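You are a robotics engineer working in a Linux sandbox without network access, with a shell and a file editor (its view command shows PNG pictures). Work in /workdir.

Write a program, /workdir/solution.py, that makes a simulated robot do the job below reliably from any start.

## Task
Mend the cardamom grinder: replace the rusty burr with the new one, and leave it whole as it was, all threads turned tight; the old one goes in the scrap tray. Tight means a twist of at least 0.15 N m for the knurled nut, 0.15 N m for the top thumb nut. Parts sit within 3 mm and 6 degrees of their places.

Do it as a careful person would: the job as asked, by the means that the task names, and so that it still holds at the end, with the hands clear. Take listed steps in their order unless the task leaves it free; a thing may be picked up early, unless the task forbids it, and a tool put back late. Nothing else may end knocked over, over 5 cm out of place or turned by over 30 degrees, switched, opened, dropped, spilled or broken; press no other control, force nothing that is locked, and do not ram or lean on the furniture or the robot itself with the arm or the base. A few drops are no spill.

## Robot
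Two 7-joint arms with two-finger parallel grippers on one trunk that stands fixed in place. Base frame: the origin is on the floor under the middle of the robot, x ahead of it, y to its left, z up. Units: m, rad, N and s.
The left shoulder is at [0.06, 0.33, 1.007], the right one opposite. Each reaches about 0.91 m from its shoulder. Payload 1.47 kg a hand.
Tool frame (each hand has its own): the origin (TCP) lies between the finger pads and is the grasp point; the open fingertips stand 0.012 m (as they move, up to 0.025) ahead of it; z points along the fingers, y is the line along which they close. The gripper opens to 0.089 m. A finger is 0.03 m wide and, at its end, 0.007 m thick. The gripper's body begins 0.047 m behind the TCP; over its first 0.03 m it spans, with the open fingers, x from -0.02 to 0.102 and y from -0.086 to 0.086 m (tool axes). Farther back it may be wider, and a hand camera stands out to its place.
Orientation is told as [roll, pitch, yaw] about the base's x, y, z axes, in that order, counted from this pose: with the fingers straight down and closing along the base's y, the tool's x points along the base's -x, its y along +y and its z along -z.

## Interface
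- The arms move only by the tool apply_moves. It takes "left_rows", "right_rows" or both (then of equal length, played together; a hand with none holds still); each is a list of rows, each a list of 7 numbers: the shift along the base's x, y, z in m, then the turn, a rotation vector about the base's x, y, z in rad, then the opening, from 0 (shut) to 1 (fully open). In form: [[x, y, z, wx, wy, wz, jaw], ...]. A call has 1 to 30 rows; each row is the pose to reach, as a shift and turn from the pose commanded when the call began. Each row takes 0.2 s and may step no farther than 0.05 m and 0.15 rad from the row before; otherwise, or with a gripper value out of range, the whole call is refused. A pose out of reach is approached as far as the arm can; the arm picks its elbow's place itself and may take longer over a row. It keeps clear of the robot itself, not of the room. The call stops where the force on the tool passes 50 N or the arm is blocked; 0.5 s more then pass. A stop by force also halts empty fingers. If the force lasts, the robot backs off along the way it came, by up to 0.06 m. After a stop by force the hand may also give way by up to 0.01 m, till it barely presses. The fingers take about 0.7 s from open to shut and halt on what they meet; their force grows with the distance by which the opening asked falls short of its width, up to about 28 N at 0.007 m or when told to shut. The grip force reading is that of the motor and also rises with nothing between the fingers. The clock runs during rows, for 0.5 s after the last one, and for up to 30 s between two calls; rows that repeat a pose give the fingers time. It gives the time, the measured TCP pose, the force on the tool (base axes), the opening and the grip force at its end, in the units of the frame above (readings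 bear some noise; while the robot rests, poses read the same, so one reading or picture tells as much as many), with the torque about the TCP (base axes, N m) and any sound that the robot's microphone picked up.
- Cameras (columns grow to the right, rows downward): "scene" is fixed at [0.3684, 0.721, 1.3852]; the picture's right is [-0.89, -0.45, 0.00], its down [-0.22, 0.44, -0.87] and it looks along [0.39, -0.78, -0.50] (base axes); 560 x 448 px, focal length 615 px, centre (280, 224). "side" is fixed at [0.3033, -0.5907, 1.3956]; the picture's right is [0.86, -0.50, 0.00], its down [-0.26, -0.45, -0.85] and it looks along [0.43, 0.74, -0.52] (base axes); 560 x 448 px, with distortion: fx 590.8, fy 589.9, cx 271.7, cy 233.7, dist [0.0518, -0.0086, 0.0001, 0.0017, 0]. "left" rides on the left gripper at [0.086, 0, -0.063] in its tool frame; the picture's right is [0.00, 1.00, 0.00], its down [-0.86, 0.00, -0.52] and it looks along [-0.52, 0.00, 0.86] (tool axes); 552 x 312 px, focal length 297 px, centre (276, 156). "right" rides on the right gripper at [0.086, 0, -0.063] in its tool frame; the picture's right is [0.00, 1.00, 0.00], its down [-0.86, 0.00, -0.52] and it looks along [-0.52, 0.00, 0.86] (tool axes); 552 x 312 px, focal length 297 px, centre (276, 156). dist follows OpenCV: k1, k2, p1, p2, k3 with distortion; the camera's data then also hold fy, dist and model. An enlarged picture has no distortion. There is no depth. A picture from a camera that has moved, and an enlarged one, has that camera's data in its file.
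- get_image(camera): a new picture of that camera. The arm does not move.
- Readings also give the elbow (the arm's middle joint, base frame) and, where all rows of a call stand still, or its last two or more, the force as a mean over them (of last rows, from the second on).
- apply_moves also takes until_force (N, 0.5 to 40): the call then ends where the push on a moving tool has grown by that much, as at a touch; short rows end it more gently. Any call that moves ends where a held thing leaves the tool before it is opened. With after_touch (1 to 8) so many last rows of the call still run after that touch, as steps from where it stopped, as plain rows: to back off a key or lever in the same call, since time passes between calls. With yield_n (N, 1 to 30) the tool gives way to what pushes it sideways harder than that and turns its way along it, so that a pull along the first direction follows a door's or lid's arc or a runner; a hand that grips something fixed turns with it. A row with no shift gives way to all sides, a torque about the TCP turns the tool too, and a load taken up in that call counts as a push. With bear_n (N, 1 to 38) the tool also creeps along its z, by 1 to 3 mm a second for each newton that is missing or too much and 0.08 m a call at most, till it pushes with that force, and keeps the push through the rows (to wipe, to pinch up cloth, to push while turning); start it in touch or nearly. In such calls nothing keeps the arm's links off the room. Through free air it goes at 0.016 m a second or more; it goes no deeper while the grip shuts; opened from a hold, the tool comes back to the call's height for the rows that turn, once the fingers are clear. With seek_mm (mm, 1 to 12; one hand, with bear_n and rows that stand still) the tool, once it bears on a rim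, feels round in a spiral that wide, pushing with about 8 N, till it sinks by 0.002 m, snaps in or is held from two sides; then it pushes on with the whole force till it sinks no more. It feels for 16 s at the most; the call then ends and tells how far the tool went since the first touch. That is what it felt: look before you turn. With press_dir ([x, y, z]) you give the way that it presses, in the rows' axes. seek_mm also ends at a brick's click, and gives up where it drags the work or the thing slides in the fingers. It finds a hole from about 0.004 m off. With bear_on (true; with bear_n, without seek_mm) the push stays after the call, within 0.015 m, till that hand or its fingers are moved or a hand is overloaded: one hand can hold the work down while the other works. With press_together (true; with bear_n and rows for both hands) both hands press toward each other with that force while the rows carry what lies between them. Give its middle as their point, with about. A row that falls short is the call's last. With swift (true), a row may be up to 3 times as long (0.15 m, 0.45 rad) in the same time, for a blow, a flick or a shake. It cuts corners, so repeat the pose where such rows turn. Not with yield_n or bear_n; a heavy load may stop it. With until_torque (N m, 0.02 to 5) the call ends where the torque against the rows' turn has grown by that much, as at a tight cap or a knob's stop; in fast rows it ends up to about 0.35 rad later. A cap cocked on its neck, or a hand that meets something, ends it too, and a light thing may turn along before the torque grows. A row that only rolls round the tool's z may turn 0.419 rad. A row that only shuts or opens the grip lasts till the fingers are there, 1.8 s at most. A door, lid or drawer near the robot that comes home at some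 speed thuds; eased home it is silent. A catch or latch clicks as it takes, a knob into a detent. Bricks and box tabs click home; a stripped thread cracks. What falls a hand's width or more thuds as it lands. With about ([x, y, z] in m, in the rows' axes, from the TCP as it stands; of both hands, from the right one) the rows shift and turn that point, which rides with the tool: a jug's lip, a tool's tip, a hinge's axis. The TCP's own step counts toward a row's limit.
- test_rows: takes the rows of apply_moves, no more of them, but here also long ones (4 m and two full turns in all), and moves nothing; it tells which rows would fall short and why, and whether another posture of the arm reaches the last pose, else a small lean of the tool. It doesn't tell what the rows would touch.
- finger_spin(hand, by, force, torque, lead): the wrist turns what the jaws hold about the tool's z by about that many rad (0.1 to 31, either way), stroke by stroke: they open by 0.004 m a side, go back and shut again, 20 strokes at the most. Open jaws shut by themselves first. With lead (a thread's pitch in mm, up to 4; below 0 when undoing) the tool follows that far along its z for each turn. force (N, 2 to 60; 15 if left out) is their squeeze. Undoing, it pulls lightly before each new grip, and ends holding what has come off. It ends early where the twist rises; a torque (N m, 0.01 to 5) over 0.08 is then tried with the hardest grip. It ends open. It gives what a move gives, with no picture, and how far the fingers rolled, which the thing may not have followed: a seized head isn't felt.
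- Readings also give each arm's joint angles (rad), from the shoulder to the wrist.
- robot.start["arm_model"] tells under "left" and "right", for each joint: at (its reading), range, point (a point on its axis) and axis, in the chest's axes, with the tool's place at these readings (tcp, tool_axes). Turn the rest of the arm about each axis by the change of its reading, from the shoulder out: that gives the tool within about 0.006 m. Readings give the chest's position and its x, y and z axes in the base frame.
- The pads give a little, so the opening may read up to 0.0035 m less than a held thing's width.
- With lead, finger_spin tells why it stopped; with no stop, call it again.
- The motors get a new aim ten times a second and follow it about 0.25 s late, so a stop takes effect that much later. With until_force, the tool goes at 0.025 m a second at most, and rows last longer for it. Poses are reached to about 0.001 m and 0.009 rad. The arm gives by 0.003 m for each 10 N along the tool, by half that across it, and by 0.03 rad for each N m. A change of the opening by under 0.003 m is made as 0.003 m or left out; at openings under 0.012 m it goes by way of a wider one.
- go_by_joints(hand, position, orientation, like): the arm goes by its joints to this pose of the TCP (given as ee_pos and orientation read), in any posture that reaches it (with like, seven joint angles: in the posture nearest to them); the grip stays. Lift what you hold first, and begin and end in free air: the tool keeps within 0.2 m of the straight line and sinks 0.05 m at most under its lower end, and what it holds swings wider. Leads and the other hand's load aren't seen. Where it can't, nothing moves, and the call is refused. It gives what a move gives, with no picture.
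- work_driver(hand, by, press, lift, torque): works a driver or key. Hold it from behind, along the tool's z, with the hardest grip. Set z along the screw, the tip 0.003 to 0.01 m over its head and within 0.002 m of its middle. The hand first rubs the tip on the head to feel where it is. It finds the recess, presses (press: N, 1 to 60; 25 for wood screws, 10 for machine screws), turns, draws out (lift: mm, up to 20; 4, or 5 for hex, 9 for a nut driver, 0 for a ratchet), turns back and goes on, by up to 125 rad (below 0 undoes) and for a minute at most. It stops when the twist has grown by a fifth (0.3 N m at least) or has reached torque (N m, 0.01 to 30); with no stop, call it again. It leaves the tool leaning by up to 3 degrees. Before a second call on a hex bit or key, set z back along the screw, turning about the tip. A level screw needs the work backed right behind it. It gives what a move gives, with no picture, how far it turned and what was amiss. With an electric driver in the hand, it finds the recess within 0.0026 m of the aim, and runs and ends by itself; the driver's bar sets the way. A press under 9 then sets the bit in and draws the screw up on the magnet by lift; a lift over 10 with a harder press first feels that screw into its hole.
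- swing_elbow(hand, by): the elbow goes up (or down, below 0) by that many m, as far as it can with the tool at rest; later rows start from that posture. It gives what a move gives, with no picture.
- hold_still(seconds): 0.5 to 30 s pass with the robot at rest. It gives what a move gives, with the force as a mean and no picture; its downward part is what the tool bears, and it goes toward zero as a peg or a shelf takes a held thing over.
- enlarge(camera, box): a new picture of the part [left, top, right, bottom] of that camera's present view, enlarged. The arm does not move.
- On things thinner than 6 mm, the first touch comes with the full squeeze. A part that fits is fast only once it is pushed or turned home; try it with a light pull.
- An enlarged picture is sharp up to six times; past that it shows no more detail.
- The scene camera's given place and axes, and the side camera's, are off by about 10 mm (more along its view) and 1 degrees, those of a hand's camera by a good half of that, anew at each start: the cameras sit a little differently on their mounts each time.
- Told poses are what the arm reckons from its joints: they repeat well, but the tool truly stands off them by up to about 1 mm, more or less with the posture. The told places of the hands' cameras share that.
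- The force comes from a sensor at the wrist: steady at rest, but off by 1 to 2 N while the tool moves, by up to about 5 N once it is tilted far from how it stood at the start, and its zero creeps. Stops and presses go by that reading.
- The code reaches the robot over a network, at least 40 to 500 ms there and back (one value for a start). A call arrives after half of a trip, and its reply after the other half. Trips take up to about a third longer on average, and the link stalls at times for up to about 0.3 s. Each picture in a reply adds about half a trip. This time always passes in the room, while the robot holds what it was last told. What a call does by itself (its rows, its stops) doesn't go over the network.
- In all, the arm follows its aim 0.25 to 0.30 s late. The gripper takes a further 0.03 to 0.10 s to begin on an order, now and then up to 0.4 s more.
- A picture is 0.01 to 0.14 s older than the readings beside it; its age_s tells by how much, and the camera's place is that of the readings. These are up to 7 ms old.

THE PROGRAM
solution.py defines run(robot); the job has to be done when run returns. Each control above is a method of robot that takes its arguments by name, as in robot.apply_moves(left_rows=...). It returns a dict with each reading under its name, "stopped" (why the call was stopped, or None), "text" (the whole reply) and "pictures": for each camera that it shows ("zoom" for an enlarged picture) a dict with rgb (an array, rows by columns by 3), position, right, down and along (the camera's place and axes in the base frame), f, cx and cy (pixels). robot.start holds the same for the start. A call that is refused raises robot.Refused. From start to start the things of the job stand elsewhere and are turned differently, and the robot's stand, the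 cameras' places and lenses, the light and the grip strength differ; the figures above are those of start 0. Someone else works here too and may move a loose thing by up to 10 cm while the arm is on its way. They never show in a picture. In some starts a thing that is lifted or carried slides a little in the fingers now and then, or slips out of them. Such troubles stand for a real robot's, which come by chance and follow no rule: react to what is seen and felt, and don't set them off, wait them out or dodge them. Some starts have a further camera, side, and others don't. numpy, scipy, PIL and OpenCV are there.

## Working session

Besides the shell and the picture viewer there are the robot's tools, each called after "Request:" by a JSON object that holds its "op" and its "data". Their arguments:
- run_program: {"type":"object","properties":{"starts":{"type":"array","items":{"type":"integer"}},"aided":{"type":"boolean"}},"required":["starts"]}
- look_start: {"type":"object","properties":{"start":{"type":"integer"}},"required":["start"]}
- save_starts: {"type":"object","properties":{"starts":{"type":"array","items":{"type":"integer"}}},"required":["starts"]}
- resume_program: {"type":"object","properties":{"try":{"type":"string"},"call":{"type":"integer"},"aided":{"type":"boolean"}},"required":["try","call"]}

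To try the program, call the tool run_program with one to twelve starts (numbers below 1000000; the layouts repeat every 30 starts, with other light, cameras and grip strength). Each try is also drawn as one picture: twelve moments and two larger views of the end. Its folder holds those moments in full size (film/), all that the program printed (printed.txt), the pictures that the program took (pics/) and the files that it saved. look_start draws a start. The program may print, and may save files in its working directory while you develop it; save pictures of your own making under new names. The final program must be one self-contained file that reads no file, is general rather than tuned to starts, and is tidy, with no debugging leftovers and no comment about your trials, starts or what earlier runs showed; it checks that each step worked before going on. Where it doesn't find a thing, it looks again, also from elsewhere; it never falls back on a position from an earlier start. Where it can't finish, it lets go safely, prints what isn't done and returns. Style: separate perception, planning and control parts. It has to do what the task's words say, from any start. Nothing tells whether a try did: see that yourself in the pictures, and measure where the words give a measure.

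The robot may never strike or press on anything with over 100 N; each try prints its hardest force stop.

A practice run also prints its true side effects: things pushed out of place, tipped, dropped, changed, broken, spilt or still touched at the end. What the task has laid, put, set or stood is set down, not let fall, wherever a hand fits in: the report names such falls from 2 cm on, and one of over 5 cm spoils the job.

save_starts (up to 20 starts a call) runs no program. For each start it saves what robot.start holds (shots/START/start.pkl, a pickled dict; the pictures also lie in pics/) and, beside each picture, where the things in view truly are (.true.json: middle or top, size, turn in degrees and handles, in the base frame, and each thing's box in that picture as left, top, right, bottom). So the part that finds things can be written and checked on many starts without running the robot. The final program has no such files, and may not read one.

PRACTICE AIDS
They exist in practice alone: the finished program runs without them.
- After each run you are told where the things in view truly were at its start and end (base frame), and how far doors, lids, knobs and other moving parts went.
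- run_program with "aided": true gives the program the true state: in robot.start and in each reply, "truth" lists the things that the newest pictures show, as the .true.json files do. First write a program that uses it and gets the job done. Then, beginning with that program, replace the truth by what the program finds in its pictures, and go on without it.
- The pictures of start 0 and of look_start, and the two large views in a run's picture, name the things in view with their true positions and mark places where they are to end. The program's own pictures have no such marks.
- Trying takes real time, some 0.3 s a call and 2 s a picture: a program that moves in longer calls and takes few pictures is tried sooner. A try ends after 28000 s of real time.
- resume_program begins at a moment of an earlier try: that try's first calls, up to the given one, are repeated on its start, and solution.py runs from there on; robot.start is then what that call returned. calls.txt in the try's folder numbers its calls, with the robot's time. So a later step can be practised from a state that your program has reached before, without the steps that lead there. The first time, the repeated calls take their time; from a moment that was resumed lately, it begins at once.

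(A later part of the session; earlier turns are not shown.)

```bash
cd /workdir && cat src/10_geometry.py src/20_models.py
```

```text
"""Mend the cardamom grinder: take it apart, scrap the rusty burr, build it up round the new one.

The left arm does the work and its hand camera does the seeing. The file has five parts:
geometry and the models of the things, perception, planning, control, and the job itself.
Units are m, rad, N and s, except in the tables of shapes, which are in mm.
"""
from collections import namedtuple

import cv2
import numpy as np
from scipy.optimize import least_squares
from scipy.spatial.transform import Rotation

# ======================================================================================
# Geometry
# ======================================================================================

MM = 0.001
UP = np.array([0.0, 0.0, 1.0])


def wrap(angle):
    return (angle + np.pi) % (2 * np.pi) - np.pi


def level(angle):
    """The level unit vector with this heading."""
    return np.array([np.cos(angle), np.sin(angle), 0.0])


def turn(vector):
    """The rotation matrix of a rotation vector."""
    return Rotation.from_rotvec(vector).as_matrix()


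def span(low, high, step):
    """Evenly spaced values from low to high, at most a step apart."""
    return np.linspace(low, high, int(np.ceil((high - low) / step - 1e-9)) + 1)


def lattice(x, y, z):
    return np.stack(np.meshgrid(x, y, z, indexing='ij'), -1).reshape(-1, 3)


def apart(a, b):
    """The level distance between two points."""
    return float(np.hypot(a[0] - b[0], a[1] - b[1]))


class Frame:
    """A place and orientation. Frames chain with *, the outer one first."""

    def __init__(self, p=(0.0, 0.0, 0.0), R=np.eye(3)):
        self.p, self.R = np.array(p, float), np.array(R, float)

    @classmethod
    def upright(cls, p, yaw=0.0):
        return cls(p, turn(UP * yaw))

    def __mul__(self, inner):
        return Frame(self.out(inner.p), self.R @ inner.R)

    def inverse(self):
        return Frame(-self.p @ self.R, self.R.T)

    def out(self, points):
        return points @ self.R.T + self.p

    def into(self, points):
        return (points - self.p) @ self.R

    def moved(self, shift=(0.0, 0.0, 0.0), spin=(0.0, 0.0, 0.0)):
        """This frame shifted, and turned about its own origin, both in outer axes."""
        return Frame(self.p + shift, turn(spin) @ self.R)

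    @property
    def yaw(self):
        return float(np.arctan2(self.R[1, 0], self.R[0, 0]))

    @property
    def tilt(self):
        return float(np.arccos(np.clip(self.R[2, 2], -1, 1)))


class Pose(namedtuple('Pose', 'p heading lean')):
    """A pose of the tool whose jaws close along a level line.

    The camera stands out towards the heading; with a lean the fingers point that way too.
    """

    @property
    def frame(self):
        ahead = level(self.heading)
        x = np.cos(self.lean) * ahead + np.sin(self.lean) * UP
        z = np.sin(self.lean) * ahead - np.cos(self.lean) * UP
        return Frame(self.p, np.column_stack([x, np.cross(z, x), z]))

    def shifted(self, shift):
        return self._replace(p=self.p + shift)

    def at_height(self, z):
        return self.shifted(UP * (z - self.p[2]))

    def towards(self, other, share):
        return Pose(*(a + (b - a) * share for a, b in zip(self, other)))


# ======================================================================================
# Models of the things
# ======================================================================================

class Lathe:
    """A solid of revolution about an upright axis.

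    Its profile is a closed line of (radius, height) corners. The corners listed as rims show
    as circles; the sides that begin at the corners listed as flanks show in outline.
    """
    CELL = 0.25 * MM

    def __init__(self, profile, rims=(), flanks=(), at=(0, 0)):
        self.profile = np.array(profile, float) * MM
        self.rims, self.flanks = rims, flanks
        self.at = np.array([*at, 0.0]) * MM
        self.centred = not self.at.any()
        radius, top = self.profile.max(0)
        self.low = self.at + [-radius, -radius, self.profile[:, 1].min()]
        self.high = self.at + [radius, radius, top]
        section = np.zeros((int(top / self.CELL) + 3, int(1.5 * radius / self.CELL) + 3), np.uint8)
        cv2.fillPoly(section, [np.round(self.profile / self.CELL).astype(np.int32)], 1)
        self.section = cv2.erode(section, np.ones((5, 5), np.uint8))
        self.surface = np.vstack([self.at + circle(r, int(8 + 600 * r), z) for r, z in self.profile])

    def holds(self, points):
        """Which points within the solid's bounds lie in it."""
        r = np.hypot(points[..., 0] - self.at[0], points[..., 1] - self.at[1])
        row, column = (points[..., 2] / self.CELL).astype(int), (r / self.CELL).astype(int)
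        return self.section[row, column] > 0

    def edges(self, eye):
        """Points on the edges that an eye there may see, and the edges' directions."""
        for r, z in self.profile[list(self.rims)]:
            out = circle(1.0, int(12 + 1800 * r))
            yield self.at + r * out + z * UP, np.cross(UP, out)
        x, y, height = eye - self.at
        for i in self.flanks:
            (r0, z0), (r1, z1) = self.profile[i:i + 2]
            cosine = (r0 + (r1 - r0) / (z1 - z0) * (height - z0)) / max(np.hypot(x, y), 1e-6)
            for side in (-1, 1) if abs(cosine) < 1 else ():
                out = level(np.arctan2(y, x) + side * np.arccos(cosine))
                yield straight_edge(self.at + r0 * out + z0 * UP, self.at + r1 * out + z1 * UP)


class Block:
    """A box. The sides of its top that run along the named axes show as edges."""
    centred = False

    def __init__(self, x, y, z, shows=''):
        self.low, self.high = np.array([x, y, z], float).T * MM
        self.shows = shows
        points = lattice(*(span(a, b, 0.01) for a, b in zip(self.low, self.high)))
        self.surface = points[~self.holds(points)]

    def holds(self, points):
        return np.all((points > self.low + 0.4 * MM) & (points < self.high - 0.4 * MM), -1)

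    def edges(self, eye):
        (x0, y0, _), (x1, y1, z) = self.low, self.high
        sides = {'x': [((x0, y, z), (x1, y, z)) for y in (y0, y1)],
                 'y': [((x, y0, z), (x, y1, z)) for x in (x0, x1)]}
        for axis in self.shows:
            for a, b in sides[axis]:
                yield straight_edge(np.array(a), np.array(b))


def circle(radius, count, z=0.0):
    angles = np.linspace(0, 2 * np.pi, count, endpoint=False)
    return np.column_stack([radius * np.cos(angles), radius * np.sin(angles), np.full(count, z)])


def straight_edge(a, b):
    length = np.linalg.norm(b - a)
    count = int(3 + 300 * length)
    shares = (np.arange(count)[:, None] + 0.5) / count
    return a + (b - a) * shares, np.tile((b - a) / length, (count, 1))


def surface_of(solids):
    return np.vstack([solid.surface for solid in solids])


Thing = namedtuple('Thing', 'solids frame')


class Part:
    """A part of the grinder. Its frame lies at its foot, on the axis of its bore.

    seat: the height of its foot when fitted.  width: what the jaws close on.
    grip: the fingertips' height over its foot.  leans: the tool's leans that serve at the shaft.
    face: a circle (radius, height) on its top that shows its colour, which is warm or grey.
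    period: the turn after which it looks the same, 0 if it is round.
    pitch: its thread's, 0 if it has none.  twist: the torque to tighten it with.
    """

    def __init__(self, name, solids, seat, width, grip, face, warm,
                 leans=(0.0,), period=0.0, pitch=0.0, twist=0.0):
        self.name, self.solids, self.warm, self.leans = name, solids, warm, leans
        self.seat, self.width, self.grip, self.pitch = np.array([seat, width, grip, pitch]) * MM
        self.period, self.twist = period, twist
        self.face = circle(face[0] * MM, 8, face[1] * MM)
        self.surface = surface_of(solids)
        self.height = self.surface[:, 2].max()
        self.radius = np.hypot(*self.surface[:, :2].T).max()
        self.opening = self.width + 0.013

    def at(self, frame):
        return [Thing(self.solids, frame)]


BODY = [
    Block((-68, 68), (-68, 68), (0, 12)),
    Block((-59.7, 59.7), (-59.7, 59.7), (12, 67.2), shows='xy'),
    *(Lathe([(0, 68), (3.5, 68), (3.5, 69.1), (0, 69.1)], rims=[2], at=(x, y))
      for x in (-47.8, 47.8) for y in (-47.8, 47.8)),
    Lathe([(24.8, 68), (30.8, 68), (30.8, 76.6), (24.8, 76.6)], rims=[2, 3]),
    Lathe([(0, 68), (4.1, 68), (4, 142), (2.75, 143), (3.1, 164), (2, 166), (0, 166)],
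          rims=[5], flanks=[1, 3])]
PLATE_HALF, PLATE_TOP, SHAFT_TOP = 0.060, 0.068, 0.166
THREAD_TURNS = 6
TIGHT = 0.15

BURR = [Lathe([(4.3, 0), (14, 0), (8.6, 21), (9, 31.6), (4.3, 31.6)], rims=[3, 4], flanks=[2])]
RUSTY_BURR, NEW_BURR = (
    Part(name, BURR, seat=68, width=18, grip=21.5, face=(6.6, 31.6), warm=warm, leans=(0.66,))
    for name, warm in (('rusty burr', True), ('new burr', False)))
RING = Part(
    'grinding ring',
    [Lathe([(16, 0), (22.7, 0), (22.5, 21), (21.9, 22), (16.2, 22)], rims=[1, 3, 4], flanks=[1])],
    seat=68, width=45.5, grip=12, face=(19, 22), warm=False, leans=(0.66,))
HOPPER = Part(
    'hopper',
    [Lathe([(24, 0), (27, 0), (27, 14), (42.9, 50), (39.8, 50), (24, 14)], rims=[3, 4]),
     Lathe([(4.5, 38), (9.9, 38), (10, 57.8), (4.5, 57.8)], rims=[2, 3], flanks=[1]),
     Block((-37, 37), (-1.9, 1.9), (38, 45.7), shows='x')],
    seat=76, width=20, grip=40, face=(41.3, 50), warm=True, leans=(0.0, 0.15, 0.3), period=np.pi)
KNURLED_NUT = Part(
    'knurled nut',
    [Lathe([(4.3, 0), (17.1, 0), (17, 9.8), (4.3, 9.8)], rims=[1, 2, 3], flanks=[1])],
    seat=134, width=33, grip=1.5, face=(11, 9.8), warm=False, pitch=1.25, twist=0.26)
CRANK = Part(
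    'crank',
    [Lathe([(3.25, 0), (11, 0), (11, 11.8), (3.25, 11.8)], rims=[2, 3]),
     Block((10, 69), (-5.6, 5.6), (0, 3.3), shows='x'),
     Lathe([(0, 3), (4, 3), (4, 8), (8.8, 11), (8.8, 27), (6, 30), (0, 30)],
           flanks=[3], at=(63, 0))],
    seat=144, width=22, grip=1.8, face=(7, 11.8), warm=False, period=2 * np.pi)
THUMB_NUT = Part(
    'thumb nut',
    [Lathe([(0, 0), (12.1, 0), (12, 15), (5, 21), (0, 21)], rims=[1, 2, 3], flanks=[1])],
    seat=156, width=24, grip=1.8, face=(4, 21), warm=True, pitch=1.0, twist=0.22)
ABOVE_BURR = [RING, HOPPER, KNURLED_NUT, CRANK, THUMB_NUT]

TRAY = [Block((-55, 55), (-45, 45), (0, 4)),
        *(Block((-55, 55), y, (0, 22)) for y in ((-45, -41), (41, 45))),
        *(Block(x, (-45, 45), (0, 22)) for x in ((-55, -51), (51, 55)))]
TRAY_INSIDE, TRAY_FLOOR = np.array([0.051, 0.041]), 0.004
MAT_THICKNESS = 0.012

HAND = [Block((-20, 20), (-65, 65), (-77, -46)), Block((-40, 40), (-60, 60), (-150, -77)),
        Block((-45, 45), (-45, 45), (-270, -150)), Block((66, 106), (-25, 25), (-80, -45))]
CAMERA_IN_TOOL = Frame((0.0862, 0.0, -0.0631),
                       [[0.0, -0.856, -0.517], [1.0, 0.0, 0.0], [0.0, -0.517, 0.856]])
SHOULDER = np.array([0.06, 0.33, 1.007])
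FULL_OPENING = 0.089


def finger_reach(opening):
    """How far the fingertips stand ahead of the TCP; they swing on an arc."""
    return np.sqrt(0.055 ** 2 - (0.0355 - (FULL_OPENING - opening) / 2) ** 2) - 0.030


def finger_solids(opening):
    """The two fingers in the tool frame."""
    tip, pad = finger_reach(opening) / MM, opening / 2 / MM
    steps = [(15, 8, (tip - 20, tip)), (15, 22, (tip - 45, tip - 20)),
             (18, max(40, 60 - pad), (-50, tip - 45))]
    return [Block((-half, half), sorted((side * pad, side * (pad + thick))), z)
            for half, thick, z in steps for side in (-1, 1)]


def within(frame, half_sizes, points):
    """Which points lie over the rectangle round this frame."""
    return np.all(np.abs(frame.into(points)[..., :2]) < half_sizes, -1)


class Scene:
    """What is known of where the things are."""

    def __init__(self):
        self.mat = self.mat_halves = self.tray = self.body = None
        self.stack = {part: Frame(UP * part.seat) for part in (RUSTY_BURR, *ABOVE_BURR)}
        self.loose = {}

    def place_of(self, part):
        return self.body * self.stack[part] if part in self.stack else self.loose[part]

    def forget(self, part):
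        self.stack.pop(part, None)
        self.loose.pop(part, None)

    def grinder(self, body, without=()):
        """The body, put at this frame, and the parts on its shaft."""
        return [Thing(BODY, body)] + [Thing(part.solids, body * frame)
                                      for part, frame in self.stack.items() if part not in without]

    def strewn(self, without=()):
        """The things that are not on the grinder's shaft."""
        tray = [Thing(TRAY, self.tray)] if self.tray else []
        return tray + [Thing(part.solids, frame)
                       for part, frame in self.loose.items() if part not in without]

    def things(self, without=()):
        return self.grinder(self.body, without) + self.strewn(without)

    def on_mat(self, points, margin=0.0):
        return within(self.mat, self.mat_halves - margin, points)

    def in_tray(self, points, margin=0.0):
        return within(self.tray, TRAY_INSIDE - margin, points)

    def grounded(self, points):
        """These points, put on whatever level surface lies there."""
        height = np.where(self.on_mat(points), 0.0, -MAT_THICKNESS)
        if self.tray:
            height[self.in_tray(points)] = TRAY_FLOOR
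        if self.body:
            height[within(self.body, PLATE_HALF, points)] = PLATE_TOP
        return np.column_stack([points[:, :2], self.mat.p[2] + height])
```

```bash
cd /workdir && cat src/30_edges.py src/32_finding.py
```

```text
# ======================================================================================
# Perception
# ======================================================================================

class View:
    """A picture of the hand camera; mount is the camera's true frame within its told one.

    in_the_way lists the things that ride with the camera: the fingers and what they hold.
    """

    def __init__(self, picture, mount):
        axes = np.column_stack([picture['right'], picture['down'], picture['along']])
        self.told = Frame(picture['position'], axes)
        self.camera = self.told * mount
        self.f, self.centre = picture['f'], np.array([picture['cx'], picture['cy']]) - 0.5
        self.rgb = cv2.GaussianBlur(np.asarray(picture['rgb'], np.float32), (0, 0), 0.8)
        self.size = np.array(self.rgb.shape[1::-1])
        self.gx = cv2.Sobel(self.rgb, -1, 1, 0) / 8
        self.gy = cv2.Sobel(self.rgb, -1, 0, 1) / 8
        xx, yy = (self.gx ** 2).sum(2), (self.gy ** 2).sum(2)
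        self.grain = 0.2 + float(np.sqrt(np.percentile(xx + yy, 35)))
        doubled = np.dstack([xx - yy, 2 * (self.gx * self.gy).sum(2)])
        doubled /= (xx + yy + (3 * self.grain) ** 2)[..., None]
        self.edge_field = cv2.GaussianBlur(doubled, (0, 0), 1.0)
        self.tool = self.told * CAMERA_IN_TOOL.inverse()
        self.in_the_way = []

    def project(self, points):
        local = self.camera.into(points)
        return self.centre + self.f * local[..., :2] / np.maximum(local[..., 2:], 1e-3)

    def on_plane(self, pixels, z):
        """Where the rays through these pixels meet the level plane at height z."""
        flat = (np.asarray(pixels, float) - self.centre) / self.f
        rays = np.concatenate([flat, np.ones_like(flat[..., :1])], -1) @ self.camera.R.T
        return self.camera.p + rays * ((z - self.camera.p[2]) / rays[..., 2:])

    def shows(self, pixels):
        return np.all((pixels > 2) & (pixels < self.size - 3), -1)

    def pixel_size(self, point):
        """The length that one pixel covers at this point."""
        return self.camera.into(point)[2] / self.f

    def normals(self, points, tangents):
        """The directions across these edges in the picture."""
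        along = self.project(points + 1e-4 * tangents) - self.project(points)
        along /= np.linalg.norm(along, axis=1, keepdims=True) + 1e-12
        return np.column_stack([along[:, 1], -along[:, 0]])


def sample(image, pixels):
    """The image's values at a two-dimensional array of pixels; zero outside it."""
    return cv2.remap(image, pixels.astype(np.float32), None, cv2.INTER_LINEAR)


def hidden(points, eye, things):
    """Which points have one of the things between them and the eye."""
    covered = np.zeros(len(points), bool)
    for thing in things:
        start = thing.frame.into(points)
        ray = thing.frame.into(eye) - start + 1e-9
        for solid in thing.solids:
            a, b = (solid.low - start) / ray, (solid.high - start) / ray
            enter = np.maximum(np.minimum(a, b).max(1), 0.008)
            leave = np.minimum(np.maximum(a, b).min(1), 1.0)
            crossing = np.flatnonzero((leave > enter) & ~covered)
            shares = np.linspace(enter[crossing], leave[crossing], 40).T[..., None]
            covered[crossing] = solid.holds(
                start[crossing, None] + shares * ray[crossing, None]).any(1)
    return covered


def visible_edges(view, things, others=()):
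    """Points and directions of the things' edges that neither they nor the others hide."""
    eye = view.camera.p
    edges = [(thing.frame.out(points), tangents @ thing.frame.R.T)
             for thing in things for solid in thing.solids
             for points, tangents in solid.edges(thing.frame.into(eye))]
    points, tangents = (np.vstack(column) for column in zip(*edges))
    seen = ~hidden(points, eye, [*things, *others, *view.in_the_way])
    return points[seen], tangents[seen]


def edge_scores(view, points, tangents, shifts):
    """How well the picture bears out the edges at each shift, from -1 to 1."""
    if len(points) == 0:
        return np.zeros(len(shifts))
    nx, ny = view.normals(points, tangents).T
    wanted = np.column_stack([nx * nx - ny * ny, 2 * nx * ny]).astype(np.float32)
    scores = [(sample(view.edge_field, view.project(some[:, None] + points)) * wanted).sum((1, 2))
              for some in np.array_split(shifts, 1 + len(shifts) // 2000)]
    return np.concatenate(scores) / len(points)


def nearest_edges(view, points, tangents, reach):
    """For each edge point the way across it, how many pixels that way the picture has an edge
    that runs alike, and whether it has one within reach."""
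    normals = view.normals(points, tangents)
    steps = np.arange(-np.ceil(reach) - 1, np.ceil(reach) + 1.1, 0.5)
    pixels = view.project(points)[:, None] + steps[:, None] * normals[:, None]
    gx, gy = sample(view.gx, pixels), sample(view.gy, pixels)
    nx, ny = normals.T[..., None, None]
    across = np.linalg.norm(gx * nx + gy * ny, axis=2)
    along = np.linalg.norm(gy * nx - gx * ny, axis=2)
    before, here, after = across[:, :-2], across[:, 1:-1], across[:, 2:]
    peak = (here >= before) & (here > after) & (here > 2 * view.grain) & (here > 1.8 * along[:, 1:-1])
    merit = peak * np.sqrt(here) * np.exp(-(steps[1:-1] / reach) ** 2)
    rows, best = np.arange(len(points)), merit.argmax(1)
    before, here, after = before[rows, best], here[rows, best], after[rows, best]
    offsets = steps[best + 1] + 0.25 * (after - before) / np.maximum(2 * here - before - after, 1e-6)
    return normals, offsets, peak[rows, best] & (np.abs(offsets) < reach)


Fit = namedtuple('Fit', 'frame support count')


def refine(view, build, frame, spread, others=()):
    """Fit the things that build(frame) gives to the picture's edges.

    spread tells how far the frame may be off, along and about the base's axes. The fit's
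    support is the share of the edges in sight that the picture bears out, count their number.
    """
    stiffness = np.diag(1 / np.maximum(spread, 1e-6) ** 2)
    change = np.zeros(6)
    fitted = frame
    for reaches in ((5.0, 4.0, 3.0), (2.5, 2.0, 2.0)):
        points, tangents = visible_edges(view, build(fitted), others)
        inside = view.shows(view.project(points))
        own_points, own_tangents = fitted.into(points[inside]), tangents[inside] @ fitted.R
        if inside.sum() < 8:
            return Fit(frame, 0.0, 0)
        for reach in reaches:
            points = fitted.out(own_points)
            normals, offsets, found = nearest_edges(view, points, own_tangents @ fitted.R.T, reach)
            local = view.camera.into(points)
            pull = np.column_stack([normals, -(normals * local[:, :2]).sum(1) / local[:, 2]])
            pull = pull * view.f / local[:, 2:] @ view.camera.R.T
            slope = np.hstack([pull, np.cross(points - fitted.p, pull)])
            step = np.zeros(6)
            for scale in (0.6 * reach, 0.4 * reach, 0.3 * reach):
                weighted = slope.T * (0.5 * found / (1 + ((offsets - slope @ step) / scale) ** 2))
                step = np.linalg.solve(weighted @ slope + stiffness,
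                                       weighted @ offsets - stiffness @ change)
            change += step
            fitted = frame.moved(change[:3], change[3:])
    agree = found & (np.abs(offsets - slope @ step) < 1.3)
    return Fit(fitted, float(agree.mean()), len(agree))


def borne_out(fit, support=0.55):
    return fit is not None and fit.count >= 20 and fit.support >= support


def warmth(rgb):
    """Red against blue: above zero for brass and rust, about zero for steel, below for the mat."""
    return (rgb[..., 0] - rgb[..., 2]) / (rgb[..., 0] + rgb[..., 2] + 10)


def is_blue(rgb):
    return (warmth(rgb) < -0.12) & (rgb[..., 2] > 1.08 * rgb[..., 1])


def is_red(rgb):
    return rgb[..., 0] > 2.0 * np.maximum(rgb[..., 1], rgb[..., 2]) + 5


def colour_suits(view, part, faces):
    """For each row of points on the part's face, whether they mostly have its colour."""
    pixels = view.project(faces)
    tint = warmth(sample(view.rgb, pixels))
    right = tint > 0.16 if part.warm else np.abs(tint) < 0.16
    return (right & view.shows(pixels)).mean(-1) >= 0.35


def patch(view, colour, z):
    """The rectangle round the largest patch of a colour: its frame and half sizes, long first."""
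    mask = cv2.morphologyEx(colour(view.rgb).astype(np.uint8), cv2.MORPH_OPEN, np.ones((5, 5)))
    outlines = cv2.findContours(mask, cv2.RETR_EXTERNAL, cv2.CHAIN_APPROX_SIMPLE)[0]
    if not outlines:
        return None, np.zeros(2)
    outline = view.on_plane(max(outlines, key=cv2.contourArea)[:, 0], z)
    centre, sizes, degrees = cv2.minAreaRect(outline[:, :2].astype(np.float32))
    yaw = np.radians(degrees + 90 * (sizes[1] > sizes[0]))
    return Frame.upright((*centre, z), yaw), np.sort(sizes)[::-1] / 2


def find_mat(view, z):
    frame, halves = patch(view, is_blue, z)
    return (frame, halves) if halves.min() > 0.1 else None


def find_tray(view, z):
    rim = TRAY[1].high[2]
    frame, halves = patch(view, is_red, z + rim)
    return frame.moved(-UP * rim) if np.abs(halves - TRAY[0].high[:2]).max() < 0.008 else None


def best_yaw(view, things, frame, limit=np.pi):
    """The frame, turned about the upright to where the things' off-axis edges fit best."""
    edges = [(thing.frame.out(points) - frame.p, tangents @ thing.frame.R.T)
             for thing in things for solid in thing.solids if not solid.centred
             for points, tangents in solid.edges(thing.frame.into(view.camera.p))]
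    if not edges:
        return frame
    arms, tangents = (np.vstack(column) for column in zip(*edges))

    def score(angle):
        back = turn(UP * angle).T
        return edge_scores(view, arms @ back + frame.p, tangents @ back, np.zeros((1, 3)))[0]

    return frame.moved(spin=UP * max(span(-limit, limit, 0.02), key=score))


def track(view, build, frame, radius, spread, others=(), rises=(0.0,), yaw_limit=0.0):
    """Find things within a radius of where they are expected, at one of the given rises."""
    points, tangents = visible_edges(view, build(frame), others)
    few = slice(None, None, 1 + len(points) // 200)
    across = span(-radius, radius, 2 * view.pixel_size(frame.p + UP * 0.02))
    shifts = lattice(across, across, rises)
    frame = frame.moved(shifts[edge_scores(view, points[few], tangents[few], shifts).argmax()])
    if yaw_limit:
        frame = best_yaw(view, build(frame), frame, yaw_limit)
    return refine(view, build, frame, spread, others)


STANDING = np.array([0.002, 0.002, 0.0004, 0.002, 0.002, 0.03])
LOOSELY = np.array([0.002, 0.002, 0.002, 0.04, 0.04, 0.03])


def sweep(view, build, rests, places, count):
    """The most promising frames: one of the rests (frames at the origin) at one of the places."""
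    cells = np.unique(np.floor(places[:, :2] / 0.16), axis=0, return_inverse=True)[1].ravel()
    best, choice = np.full(len(places), -1.0), np.zeros(len(places), int)
    for cell in np.unique(cells):
        members = np.flatnonzero(cells == cell)
        middle = places[members].mean(0)
        for index, rest in enumerate(rests):
            points, tangents = visible_edges(view, build(rest.moved(middle)))
            few = slice(None, None, 1 + len(points) // 120)
            scores = edge_scores(view, points[few], tangents[few], places[members] - middle)
            choice[members[scores > best[members]]] = index
            best[members] = np.maximum(best[members], scores)
    for _ in range(min(count, len(places))):
        top = best.argmax()
        yield rests[choice[top]].moved(places[top])
        best[np.linalg.norm(places - places[top], axis=1) < 0.008] = -1


def places_in_view(view, scene, centre, radius):
    """A fine grid of places on the level surfaces round a centre, as far as the view shows."""
    across = span(-radius, radius, 2 * view.pixel_size(centre))
    places = scene.grounded(centre + lattice(across, across, [0.0]))
    return places[scene.on_mat(places, -0.15) & view.shows(view.project(places))]


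def find_grinder(view, scene):
    """Search the whole mat for the grinder."""
    places = places_in_view(view, scene, scene.mat.p, scene.mat_halves[0])
    places = places[scene.on_mat(places, 0.02)] * [1, 1, 0] + UP * scene.mat.p[2]
    fits = []
    for frame in sweep(view, scene.grinder, [Frame()], places, 5):
        frame = best_yaw(view, scene.grinder(frame), frame)
        fits.append(track(view, scene.grinder, frame, 0.006, STANDING * [1, 1, 20, 1, 1, 1],
                          rises=span(-0.04, 0.04, 0.01), yaw_limit=0.1))
    return max(fits, key=lambda fit: fit.support, default=None)


def track_grinder(view, scene, radius=0.008):
    start = Frame.upright((*scene.body.p[:2], scene.mat.p[2]), scene.body.yaw)
    return track(view, scene.grinder, start, radius, STANDING, scene.strewn())


def track_on_shaft(view, scene, part, lowest, highest, yaw, yaw_limit):
    """Fit a part on the shaft, its foot between these heights over the grinder's."""
    frame = Frame.upright(scene.body.p + UP * lowest, yaw)
    return track(view, part.at, frame, 0.0015, LOOSELY, scene.things(without=[part]),
                 span(0, highest - lowest, 0.0007), yaw_limit)


def track_loose(view, scene, part, radius):
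    """Fit a part near the place where it was last known to lie."""
    frame = scene.loose[part]
    fit = track(view, part.at, frame, radius, LOOSELY * [1, 1, 0.4, 0.5, 0.5, 2],
                scene.things(without=[part]), yaw_limit=0.3 * (frame.tilt < 0.3))
    return fit if colour_suits(view, part, fit.frame.out(part.face)[None])[0] else None


def find_loose(view, scene, part, centre, radius):
    """Search round a centre for a part that stands somewhere."""
    others = scene.things(without=[part])
    places = places_in_view(view, scene, centre, radius)
    suits = [colour_suits(view, part, some[:, None] + part.face)
             for some in np.array_split(places, 1 + len(places) // 20000) if len(some)]
    places = places[np.concatenate(suits)] if suits else places
    for other, frame in scene.loose.items():
        if other is not part:
            places = places[np.linalg.norm(places - frame.p, axis=1) > 0.012]
    fits = [refine(view, part.at, best_yaw(view, part.at(frame), frame), STANDING, others)
            for frame in sweep(view, part.at, [Frame()], places, 8)]
    return max(fits, key=lambda fit: fit.support * min(fit.count, 40), default=None)


def ground_looks(view, colour, points, things):
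    """Whether those points of the ground that are in sight have this colour."""
    pixels = view.project(points)
    near = [hidden(points + shift, view.camera.p, [*things, *view.in_the_way])
            for shift in circle(0.005, 6)]
    seen = view.shows(pixels) & ~np.any(near, 0)
    return np.count_nonzero(~colour(sample(view.rgb, pixels[None])[0][seen])) <= 3


def calibrate(sightings, build):
    """The camera's mount and the grinder's frame, from views of it and its fit in each."""
    matches = []
    for view, frame in sightings:
        points, tangents = visible_edges(view, build(frame))
        normals, offsets, found = nearest_edges(view, points, tangents, 2.0)
        pixels = view.project(points) + offsets[:, None] * normals
        matches.append((view, frame.into(points[found]), pixels[found], normals[found]))
    first = sightings[0][1]

    def unpack(values):
        return Frame(values[:3], turn(values[3:6])), first.moved(values[6:9], UP * values[9])

    def misses(values):
        mount, body = unpack(values)
        across = []
        for view, points, pixels, normals in matches:
            view.camera = view.told * mount
            across.append(((view.project(body.out(points)) - pixels) * normals).sum(1))
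        return np.concatenate(across)

    rough = least_squares(misses, np.zeros(10), x_scale=MM)
    fine = least_squares(misses, rough.x, x_scale=MM, loss='soft_l1', f_scale=0.7)
    return (*unpack(fine.x), float(np.median(np.abs(fine.fun))))


class Camera:
    """The left hand's camera."""
    OVERVIEW = [[(left, top, left + 207, top + 117) for left in (69, 276)] for top in (0, 117)]

    def __init__(self, robot):
        self.robot = robot
        self.mount = Frame()
        self.whole = View(robot.start['pictures']['left'], self.mount)

    def enlarged(self, box):
        return self.robot.enlarge(camera='left', box=[int(v) for v in box])['pictures']['zoom']

    def close_up(self, tool, point, radius):
        """A view that shows at least this radius round the point, if the camera can."""
        lens = self.whole
        lens.camera = tool * CAMERA_IN_TOOL * self.mount
        half_height = np.clip(radius / lens.pixel_size(point), 30, lens.size[1] / 2)
        half = np.floor(lens.size * half_height / lens.size[1])
        middle = np.clip(np.round(lens.project(point)), half, lens.size - half)
        return View(self.enlarged([*(middle - half), *(middle + half)]), self.mount)

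    def overview(self):
        """A sharp view of what lies beyond the fingers, put together from four enlargements."""
        tiles = [[self.enlarged(box) for box in row] for row in self.OVERVIEW]
        rgb = np.vstack([np.hstack([tile['rgb'] for tile in row]) for row in tiles])
        return View({**tiles[0][0], 'rgb': rgb}, self.mount)
```

```bash
cd /workdir && cat src/40_planning.py src/50_control.py
```

```text
# ======================================================================================
# Planning
# ======================================================================================

WRIST_RANGE = 2.85
HOVER = 0.070
OVER_SHAFT = SHAFT_TOP + 0.007
STRAIGHT_DOWN = 0.543


def azimuth(point):
    """The heading from the shoulder to the point; the wrist is mid-range at this heading."""
    return float(np.arctan2(point[1] - SHOULDER[1], point[0] - SHOULDER[0]))


def spare_reach(points, heading, lean):
    """How much farther the arm could stretch with the TCP at these points."""
    along = Pose(np.zeros(3), heading, lean).frame.R[:, 2]
    to_wrist = points - 0.247 * along - SHOULDER
    ahead = to_wrist @ along
    aside = np.sqrt((to_wrist ** 2).sum(-1) - ahead ** 2)
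    return 0.6475 - np.hypot(ahead, aside - 0.076)


def within_reach(pose):
    """The pose, drawn towards the shoulder as far as it must be."""
    for _ in range(100):
        if spare_reach(*pose) >= 0:
            break
        pose = pose.shifted(-0.002 * level(azimuth(pose.p)))
    return pose


def wrist_angle(heading, point):
    return wrap(heading - np.arctan2(point[..., 1] - SHOULDER[1], point[..., 0] - SHOULDER[0]))


def wrist_limit(lean):
    return WRIST_RANGE if abs(lean) < 0.25 else 1.75


def easiest(heading, point):
    """The heading, give or take full turns, that twists the wrist least."""
    return azimuth(point) + float(wrist_angle(heading, point))


def grasp_pose(part, foot, heading, lean):
    """The pose to grip an upright part; leaning fingers take it with their lower corners."""
    pad = np.array([-0.013 * min(1.0, lean / 0.5), 0.0, finger_reach(part.width)])
    return Pose(foot + UP * part.grip - Pose(np.zeros(3), heading, lean).frame.out(pad), heading, lean)


def placing_pose(in_hand, foot, heading):
    """The pose that holds a part upright with its foot there; in_hand is its frame in the tool."""
    lean = float(np.arctan2(in_hand.R[0, 2], -in_hand.R[2, 2]))
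    return Pose(foot - Pose(np.zeros(3), heading, lean).frame.out(in_hand.p), heading, lean)


def lookouts(middle):
    """Poses from which the camera looks straight down at the work, first from over its middle."""
    for x, y, height in ((-0.07, 0.0, 0.60), (0.06, 0.10, 0.42), (0.04, -0.12, 0.42),
                         (-0.10, 0.22, 0.45), (-0.10, -0.20, 0.45)):
        pose = Pose(np.zeros(3), 0.0, STRAIGHT_DOWN)
        yield within_reach(pose.shifted(middle + [x, y, height] - pose.frame.out(CAMERA_IN_TOOL.p)))


def calibration_poses(body):
    """Poses well over the grinder that see it with the hand turned every way."""
    heading = azimuth(body.p)
    upright = within_reach(Pose(body.p + UP * 0.235 - 0.02 * level(heading), heading, 0.0))
    return [Pose(body.p + UP * 0.245, heading, 0.75), upright,
            upright._replace(heading=heading + 2.1), upright._replace(heading=heading - 2.1)]


def hand_points(opening):
    return surface_of(HAND + finger_solids(opening))


def underside(points):
    """The lowest of the points in each narrow upright column."""
    points = points[np.argsort(points[:, 2])]
    columns = np.floor(points[:, :2] / 0.005).astype(int) @ [1000, 1]
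    return points[np.unique(columns, return_index=True)[1]]


class Terrain:
    """A map of heights. What lies beside and behind the mat is unknown, so it counts as high."""
    CELL, CELLS = 0.002, 560

    def __init__(self, scene, things, known=0.05):
        self.corner = scene.mat.p[:2] - self.CELL * self.CELLS / 2
        self.top = scene.mat.p[2]
        self.heights = np.full((self.CELLS, self.CELLS), self.top + 0.19, np.float32)
        self.grown = {}
        corners = scene.mat.out(lattice([-1, 1], [-1, 1], [0]) * [*(scene.mat_halves + known), 0])
        self.heights[self.covered(np.vstack([corners, corners - [0.5, 0, 0]]))] = -np.inf
        self.heights[:self.cells(corners)[:, 0].min()] = -np.inf
        self.heights = np.maximum(self.heights, self.top - MAT_THICKNESS)
        self.add(scene.mat.out(lattice([-1, 1], [-1, 1], [0]) * [*scene.mat_halves, 0]))
        for thing in things:
            for solid in thing.solids:
                self.add(thing.frame.out(solid.surface))

    def cells(self, points):
        return np.clip(((points[..., :2] - self.corner) / self.CELL).astype(np.int32),
                       0, self.CELLS - 1)

    def covered(self, points):
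        mask = np.zeros(self.heights.shape, np.uint8)
        cv2.fillConvexPoly(mask, cv2.convexHull(self.cells(points)[:, ::-1].copy()), 1)
        return mask > 0

    def add(self, points):
        np.maximum(self.heights, points[:, 2].max(), out=self.heights, where=self.covered(points))

    def lift(self, cloud, places, margin):
        """How far the cloud of points must rise from each place to clear all by a level margin."""
        if margin not in self.grown:
            size = 2 * int(round(margin / self.CELL)) + 1
            disc = cv2.getStructuringElement(cv2.MORPH_ELLIPSE, (size, size))
            self.grown[margin] = cv2.dilate(self.heights, disc)
        cells = self.cells(places[..., None, :] + cloud)
        under = self.grown[margin][cells[..., 0], cells[..., 1]]
        return (under - cloud[:, 2]).max(-1) - places[..., 2]

    def room(self, points, pose):
        """The level margin that the tool's points have in this pose, or -1 if they touch."""
        cloud = underside(pose.frame.out(points) - pose.p)
        return next((margin for margin in (0.014, 0.010, 0.006, 0.004, 0.002)
                     if self.lift(cloud, pose.p, margin) <= 0), -1.0)


def plan_path(terrain, points, start, goal, margin, gap):
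    """Poses from start to goal that keep the tool's points clear, and no higher than need be."""
    stride = max(apart(start.p, goal.p), 0.08 * abs(goal.heading - start.heading),
                 0.15 * abs(goal.lean - start.lean))
    if stride < 0.004:
        return [goal]
    shares = span(0, 1, 0.008 / stride)
    poses = [start.towards(goal, s).at_height(min(start.p[2], goal.p[2])) for s in shares]
    for _ in range(2):
        needed = np.array([
            pose.p[2] + max(0, gap + terrain.lift(pose.frame.out(points) - pose.p, pose.p, margin))
            for pose in poses] + [start.p[2], goal.p[2]])
        where = np.array([*shares, 0, 1]) * stride
        heights = [(needed - 3 * np.abs(where - here)).max() for here in where[:-2]]
        poses = [within_reach(pose.at_height(z)) for pose, z in zip(poses, heights)]
        gap = 0.0 if _ == 0 else gap
    return poses + [goal]


def shaft_headings(scene, part, yaw):
    """Headings to hold a part on the shaft with; the jaws lie across a crank's arm or a bar."""
    if not part.period:
        return [azimuth(scene.body.p)]
    turned = [easiest(yaw + angle, scene.body.p) for angle in np.arange(0, 6, part.period)]
    return sorted(turned, key=lambda heading: abs(heading - azimuth(scene.body.p)))


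def plan_shaft_grasp(scene, part, frame):
    """The grasp of a part on the shaft with which the arm can also lift it off."""
    grasps = [grasp_pose(part, frame.p, heading, lean) for lean in part.leans
              for heading in shaft_headings(scene, part, frame.yaw)]
    rise = UP * (scene.body.p[2] + OVER_SHAFT - frame.p[2])
    return max(grasps, key=lambda grasp: min(0.002, spare_reach(*grasp.shifted(rise))))


def plan_pick(scene, terrain, part, frame, lean):
    """The roomiest grasp of an upright part, with this lean if it can be, and its room."""
    points = hand_points(part.opening)
    if part.period:
        turns = [angle + off for angle in np.arange(0, 6, part.period) for off in (0, -0.25, 0.25)]
    else:
        turns = np.arange(0, 2 * np.pi, np.pi / 12) + azimuth(frame.p) - frame.yaw
    best = (-np.inf, None, -1.0)
    for other_lean in (lean, 0.0, 0.25, 0.45, 0.66):
        for angle in turns:
            grasp = grasp_pose(part, frame.p, easiest(frame.yaw + angle, frame.p), other_lean)
            twist = abs(grasp.heading - azimuth(frame.p))
            if twist > wrist_limit(other_lean) or spare_reach(*grasp.shifted(UP * 0.03)) < 0.003:
                continue
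            room = terrain.room(points, grasp)
            askew = abs(np.sin(angle)) if part.period else 0.0
            merit = room - 0.002 * twist - 0.03 * askew - 0.012 * (other_lean != lean)
            if room > 0 and merit > best[0]:
                best = (merit, grasp, room)
        if best[2] >= 0.010:
            break
    return best[1:]


Spot = namedtuple('Spot', 'foot heading')


def best_spot(terrain, part, lean, feet, costs, gap, margin, keep_clear=()):
    """Of these places for the part's foot the cheapest where it and the hand have room."""
    best = (np.inf, None)
    points = hand_points(part.opening)
    for heading in np.arange(-np.pi, np.pi, np.pi / 10):
        grasp = grasp_pose(part, np.zeros(3), heading, lean)
        shape = Frame.upright(np.zeros(3), heading).out(part.surface)
        twist = np.abs(wrist_angle(heading, feet))
        cost = costs + 0.02 * twist
        fit = np.flatnonzero((twist < 1.6) & (cost < best[0])
                             & (spare_reach(feet + grasp.p + UP * 0.05, heading, lean) > 0.006))
        fit = fit[terrain.lift(underside(shape), feet[fit], gap) <= 0.5 * MM]
        fit = fit[terrain.lift(underside(grasp.frame.out(points)), feet[fit], margin) <= 0]
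        low = [cloud[cloud[:, 2] < feet[0, 2] + part.height + 0.005, :2] for cloud in keep_clear]
        for index in fit[np.argsort(cost[fit])]:
            outline = (underside(shape) + feet[index])[:, None, :2]
            if all(np.linalg.norm(outline - cloud, axis=2).min(initial=1) > margin for cloud in low):
                best = (cost[index], Spot(feet[index], easiest(heading, feet[index])))
                break
    return best[1]


def plan_parking(scene, leans):
    """Spots on the mat for the parts that leans lists, with room for the hand at each of them."""
    feet = scene.mat.out(lattice(*(span(-h, h, 0.01) for h in scene.mat_halves), [0.0]))
    keep_clear = []
    if NEW_BURR in scene.loose and NEW_BURR not in leans:
        terrain = Terrain(scene, scene.things(without=[*scene.stack, NEW_BURR]))
        grasp = plan_pick(scene, terrain, NEW_BURR, scene.loose[NEW_BURR], NEW_BURR.leans[0])[0]
        keep_clear += [underside(grasp.frame.out(hand_points(NEW_BURR.opening)))] if grasp else []
    for gap, margin in ((0.030, 0.014), (0.022, 0.010), (0.014, 0.008), (0.008, 0.004)):
        spots, parked, hands = {}, [], list(keep_clear)
        for part in sorted(leans, key=lambda part: -part.width - part.radius):
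            gone = [other for other in leans if other.seat >= part.seat]
            terrain = Terrain(scene, scene.things(without=gone) + parked, known=0.05)
            inner = feet[scene.on_mat(feet, gap + min(part.radius, 0.03))]
            costs = np.linalg.norm(inner - scene.body.p, axis=1)
            spot = best_spot(terrain, part, leans[part], inner, costs, gap, margin, hands)
            if spot is None:
                break
            spots[part] = spot
            parked += part.at(Frame.upright(*spot))
            grasp = grasp_pose(part, *spot, leans[part])
            hands.append(underside(grasp.frame.out(hand_points(part.opening))))
        else:
            return spots
    return None


def plan_scrapping(scene, part, lean):
    """A spot for the part in the tray."""
    across = span(-0.024, 0.024, 0.006)
    feet = scene.tray.out(lattice(across, across, [TRAY_FLOOR]))
    costs = 3 * np.linalg.norm(feet - scene.tray.p, axis=1)
    terrain = Terrain(scene, scene.things())
    spots = (best_spot(terrain, part, lean, feet, costs, 0.008, margin) for margin in (0.010, 0.004))
    return next((spot for spot in spots if spot), None)


# ======================================================================================
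# Control
# ======================================================================================

class Mishap(Exception):
    """A step went wrong in a way that another attempt may mend."""


class Slipped(Mishap):
    """The part has left the fingers."""


class Stuck(Exception):
    """The job can't be finished."""


class Arm:
    """The left arm. Its poses are those that the hand camera tells, so both agree."""
    DOWN = np.diag([-1.0, 1.0, -1.0])
    EASY_POSTURE = [0.2, 0.1, 0.25, 1.5, -0.1, 0.9, 0.45]
    ROLL_STEP, TURN_STEP = 0.41, 0.135

    def __init__(self, robot):
        self.robot = robot
        self.reading = robot.start
        self.aim = None
        self.drift = np.zeros(3)
        self.jaw = FULL_OPENING
        self.gripped = None

    @property
    def tool(self):
        turned = Rotation.from_euler('xyz', self.reading['left_orientation']).as_matrix()
        return Frame(self.reading['left_ee_pos'] + self.drift, turned @ self.DOWN)

    @property
    def force(self):
        return np.array(self.reading['left_force'])

    @property
    def twist(self):
        return self.reading['left_moment'][2]

    @property
    def opening(self):
        return self.reading['left_grip_width']

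    @property
    def wrist(self):
        return self.reading['left_joint angles'][6]

    def clear_other_arm(self):
        """Swing the right arm aside about its shoulder."""
        arm = np.array(self.reading['right_ee_pos']) - SHOULDER * [1, -1, 1]
        rows = [[*(turn(UP * angle) @ arm - arm), 0, 0, angle, 1] for angle in -span(0, 0.9, 0.08)]
        self.reading = self.robot.apply_moves(right_rows=np.array(rows[1:]).tolist())

    def unfold(self, pose):
        """Go to a pose in the posture that all later moves keep."""
        angles = Rotation.from_matrix(pose.frame.R @ self.DOWN).as_euler('xyz')
        self.reading = self.robot.go_by_joints(hand='left', position=(pose.p - self.drift).tolist(),
                                               orientation=angles.tolist(), like=self.EASY_POSTURE)
        self.aim = pose

    def align(self, tool):
        """Take note of where a picture, taken in free air, tells that the tool is."""
        shift = tool.p - self.tool.p
        self.drift += shift
        self.aim = self.aim.shifted((shift + tool.p - self.aim.p) / 2)

    def measured_pose(self, near):
        tool = self.tool
        heading = np.arctan2(tool.R[0, 1], -tool.R[1, 1])
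        lean = np.arctan2(tool.R[2, 0], -tool.R[2, 2])
        return Pose(tool.p, near.heading + wrap(heading - near.heading), float(lean))

    def resume_from(self, path):
        """After a stop, find where on the path the commanded pose has come to rest."""
        fine = [a.towards(b, s) for a, b in zip(path, path[1:]) for s in span(0, 1, 0.05)]
        tool = self.tool
        near = min(fine, key=lambda pose: np.linalg.norm(pose.p - tool.p)
                   + 0.05 * np.linalg.norm(pose.frame.R - tool.R))
        measured = self.measured_pose(near)
        if apart(near.p, tool.p) > 1.5 * MM or abs(near.lean - measured.lean) > 0.02:
            return measured
        return near.at_height(tool.p[2])

    def play(self, poses, jaws=None, **guards):
        """Run one row for each pose. Tells whether the arm was stopped on the way."""
        jaws = jaws or [self.jaw] * len(poses)
        while poses:
            rows = self.rows(poses, jaws)
            self.reading = self.robot.apply_moves(left_rows=rows, **guards)
            path, self.jaw = [self.aim, *poses[:len(rows)]], jaws[len(rows) - 1]
            poses, jaws = poses[len(rows):], jaws[len(rows):]
            stopped = bool(self.reading['stopped'])
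            self.aim = self.resume_from(path) if stopped else path[-1]
            if self.gripped and self.opening < self.gripped - 0.006:
                self.gripped = None
                raise Slipped('it left the fingers')
            if stopped:
                return True
        return False

    def rows(self, poses, jaws):
        """The rows for as many of the poses as go into one call."""
        rows, back = [], self.aim.frame.R.T
        rolling = all(pose.lean == self.aim.lean == 0 for pose in poses[:30])
        for pose, jaw in zip(poses[:30], jaws):
            if rolling:
                spin = UP * (pose.heading - self.aim.heading)
            else:
                spin = Rotation.from_matrix(pose.frame.R @ back).as_rotvec()
                if rows and np.linalg.norm(spin - rows[-1][3:6]) > 0.148:
                    break
            rows.append(np.array([*(pose.p - self.aim.p), *spin, min(1, jaw / FULL_OPENING)]).tolist())
        return rows

    def move(self, way, step, **guards):
        """Follow straight lines through the poses, by at most a step in each row."""
        way = [self.aim, *way]
        legs = [max(np.linalg.norm(b.p - a.p) / step, 1e-6,
                    np.hypot(b.heading - a.heading, b.lean - a.lean) / self.TURN_STEP)
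                for a, b in zip(way, way[1:])]
        ends = np.cumsum([0, *legs])
        poses = []
        for at in span(0, ends[-1], 1)[1:-1]:
            leg = np.searchsorted(ends, at) - 1
            poses.append(way[leg].towards(way[leg + 1], (at - ends[leg]) / legs[leg]))
        return self.play(poses + way[-1:], **guards)

    def fly(self, way, step):
        """Move through free air, and make sure of having got there."""
        for _ in range(2):
            if self.move(way, step):
                raise Mishap('the arm was stopped on its way')
            measured = self.measured_pose(self.aim)
            if (np.linalg.norm(measured.p - self.aim.p) < 2.5 * MM
                    and np.linalg.norm(self.tool.R - self.aim.frame.R) < 0.04):
                return
            self.aim, way = measured, way[-1:]
        if np.linalg.norm(self.aim.p - way[-1].p) > 0.005:
            raise Mishap('the arm does not reach that far')

    def lower(self, pose, force=3.5):
        """Creep to the pose till something is felt. Tells how far above it the tool ended."""
        self.move([pose], 0.003, until_force=force)
        return self.tool.p[2] - pose.p[2]

    def open(self, width):
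        self.gripped = None
        self.play([self.aim], [width])

    def shut_on(self, width, poses=()):
        """Shut the jaws, after going through any poses, on something this wide."""
        poses = list(poses) or [self.aim]
        self.play(poses, [self.jaw] * (len(poses) - 1) + [0.0])
        if abs(self.opening - width) > 0.004:
            raise Mishap('the jaws did not close on it')
        self.gripped = self.opening

    def yield_sideways(self, unloaded):
        """Move till something gripped that can't move aside pushes no more."""
        for _ in range(3):
            push = (self.force - unloaded) * [1, 1, 0]
            if np.linalg.norm(push) < 2:
                return
            self.play([self.aim.shifted(np.clip(push * 0.2 * MM, -2 * MM, 2 * MM))])

    def rolled(self, angle, rise, step=ROLL_STEP):
        """The poses that roll the upright tool by an angle while it rises."""
        end = Pose(self.aim.p + UP * rise, self.aim.heading + angle, 0.0)
        return [self.aim.towards(end, s) for s in span(0, 1, step / max(abs(angle), step))[1:]]

    def regrip(self, part, wrist):
        """Let go of a nut, roll the wrist to this angle and grip the nut again."""
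        poses = [self.aim, *self.rolled(wrist - self.wrist, 0.0)]
        self.gripped, self.jaw = None, part.width + 0.010
        self.shut_on(part.width, poses + poses[-1:])

    def unscrew(self, nut, turns):
        """Turn a nut off its thread; it is on by about so many turns. Ends holding it."""
        unloaded, done = self.force, 0.0
        while done < 2 * np.pi * (THREAD_TURNS + 4):
            self.regrip(nut, -WRIST_RANGE)
            self.yield_sideways(unloaded)
            angle = WRIST_RANGE - self.wrist
            self.play(self.rolled(angle, nut.pitch * angle / (2 * np.pi)))
            done += angle
            if done > 2 * np.pi * turns + 1:
                low = self.aim
                held_back = self.move([low.shifted(UP * 0.005)], 0.001, until_force=5)
                if not held_back and self.force[2] - unloaded[2] > -2.5:
                    return
                self.move([low], 0.002)
        raise Stuck(f'the {nut.name} does not come off')

    def run_down(self, nut, turns):
        """Turn a nut down its thread till it meets resistance, due in about so many turns."""
        unloaded, left = self.force, 2 * np.pi * turns - 1.0
        while left > -2 * np.pi * 2.5:
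            if self.wrist < 0.6 - WRIST_RANGE or not self.gripped:
                self.regrip(nut, WRIST_RANGE)
                self.yield_sideways(unloaded)
            angle = self.wrist + WRIST_RANGE
            angle, step = (min(angle, left), self.ROLL_STEP) if left > 0.3 else (min(angle, 3), 0.12)
            sink = nut.pitch * angle / (2 * np.pi) * (self.force[2] - unloaded[2] < 5)
            if self.play(self.rolled(-angle, -sink, step), until_torque=0.08):
                return
            left -= angle
        raise Mishap('it does not take to its thread')

    def tighten(self, nut):
        """Twist a nut that has run down, in small steps. Tells the twist that it has borne."""
        self.open(nut.width + 0.010)
        unloaded = self.twist
        self.regrip(nut, max(self.wrist, 2 - WRIST_RANGE))
        twists = [0.0]
        while len(twists) < 40:
            step = 0.07 if twists[-1] < 0.1 else 0.035
            self.play(self.rolled(-step, 0.0) * 3)
            twists.append(self.twist - unloaded)
            borne = max(map(min, twists, twists[1:]))
            if borne >= nut.twist or self.wrist < -WRIST_RANGE:
                break
            if borne > TIGHT + 0.02 and len(twists) > 10 and min(twists[-8:]) > borne - 0.04:
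                break
        return borne
```

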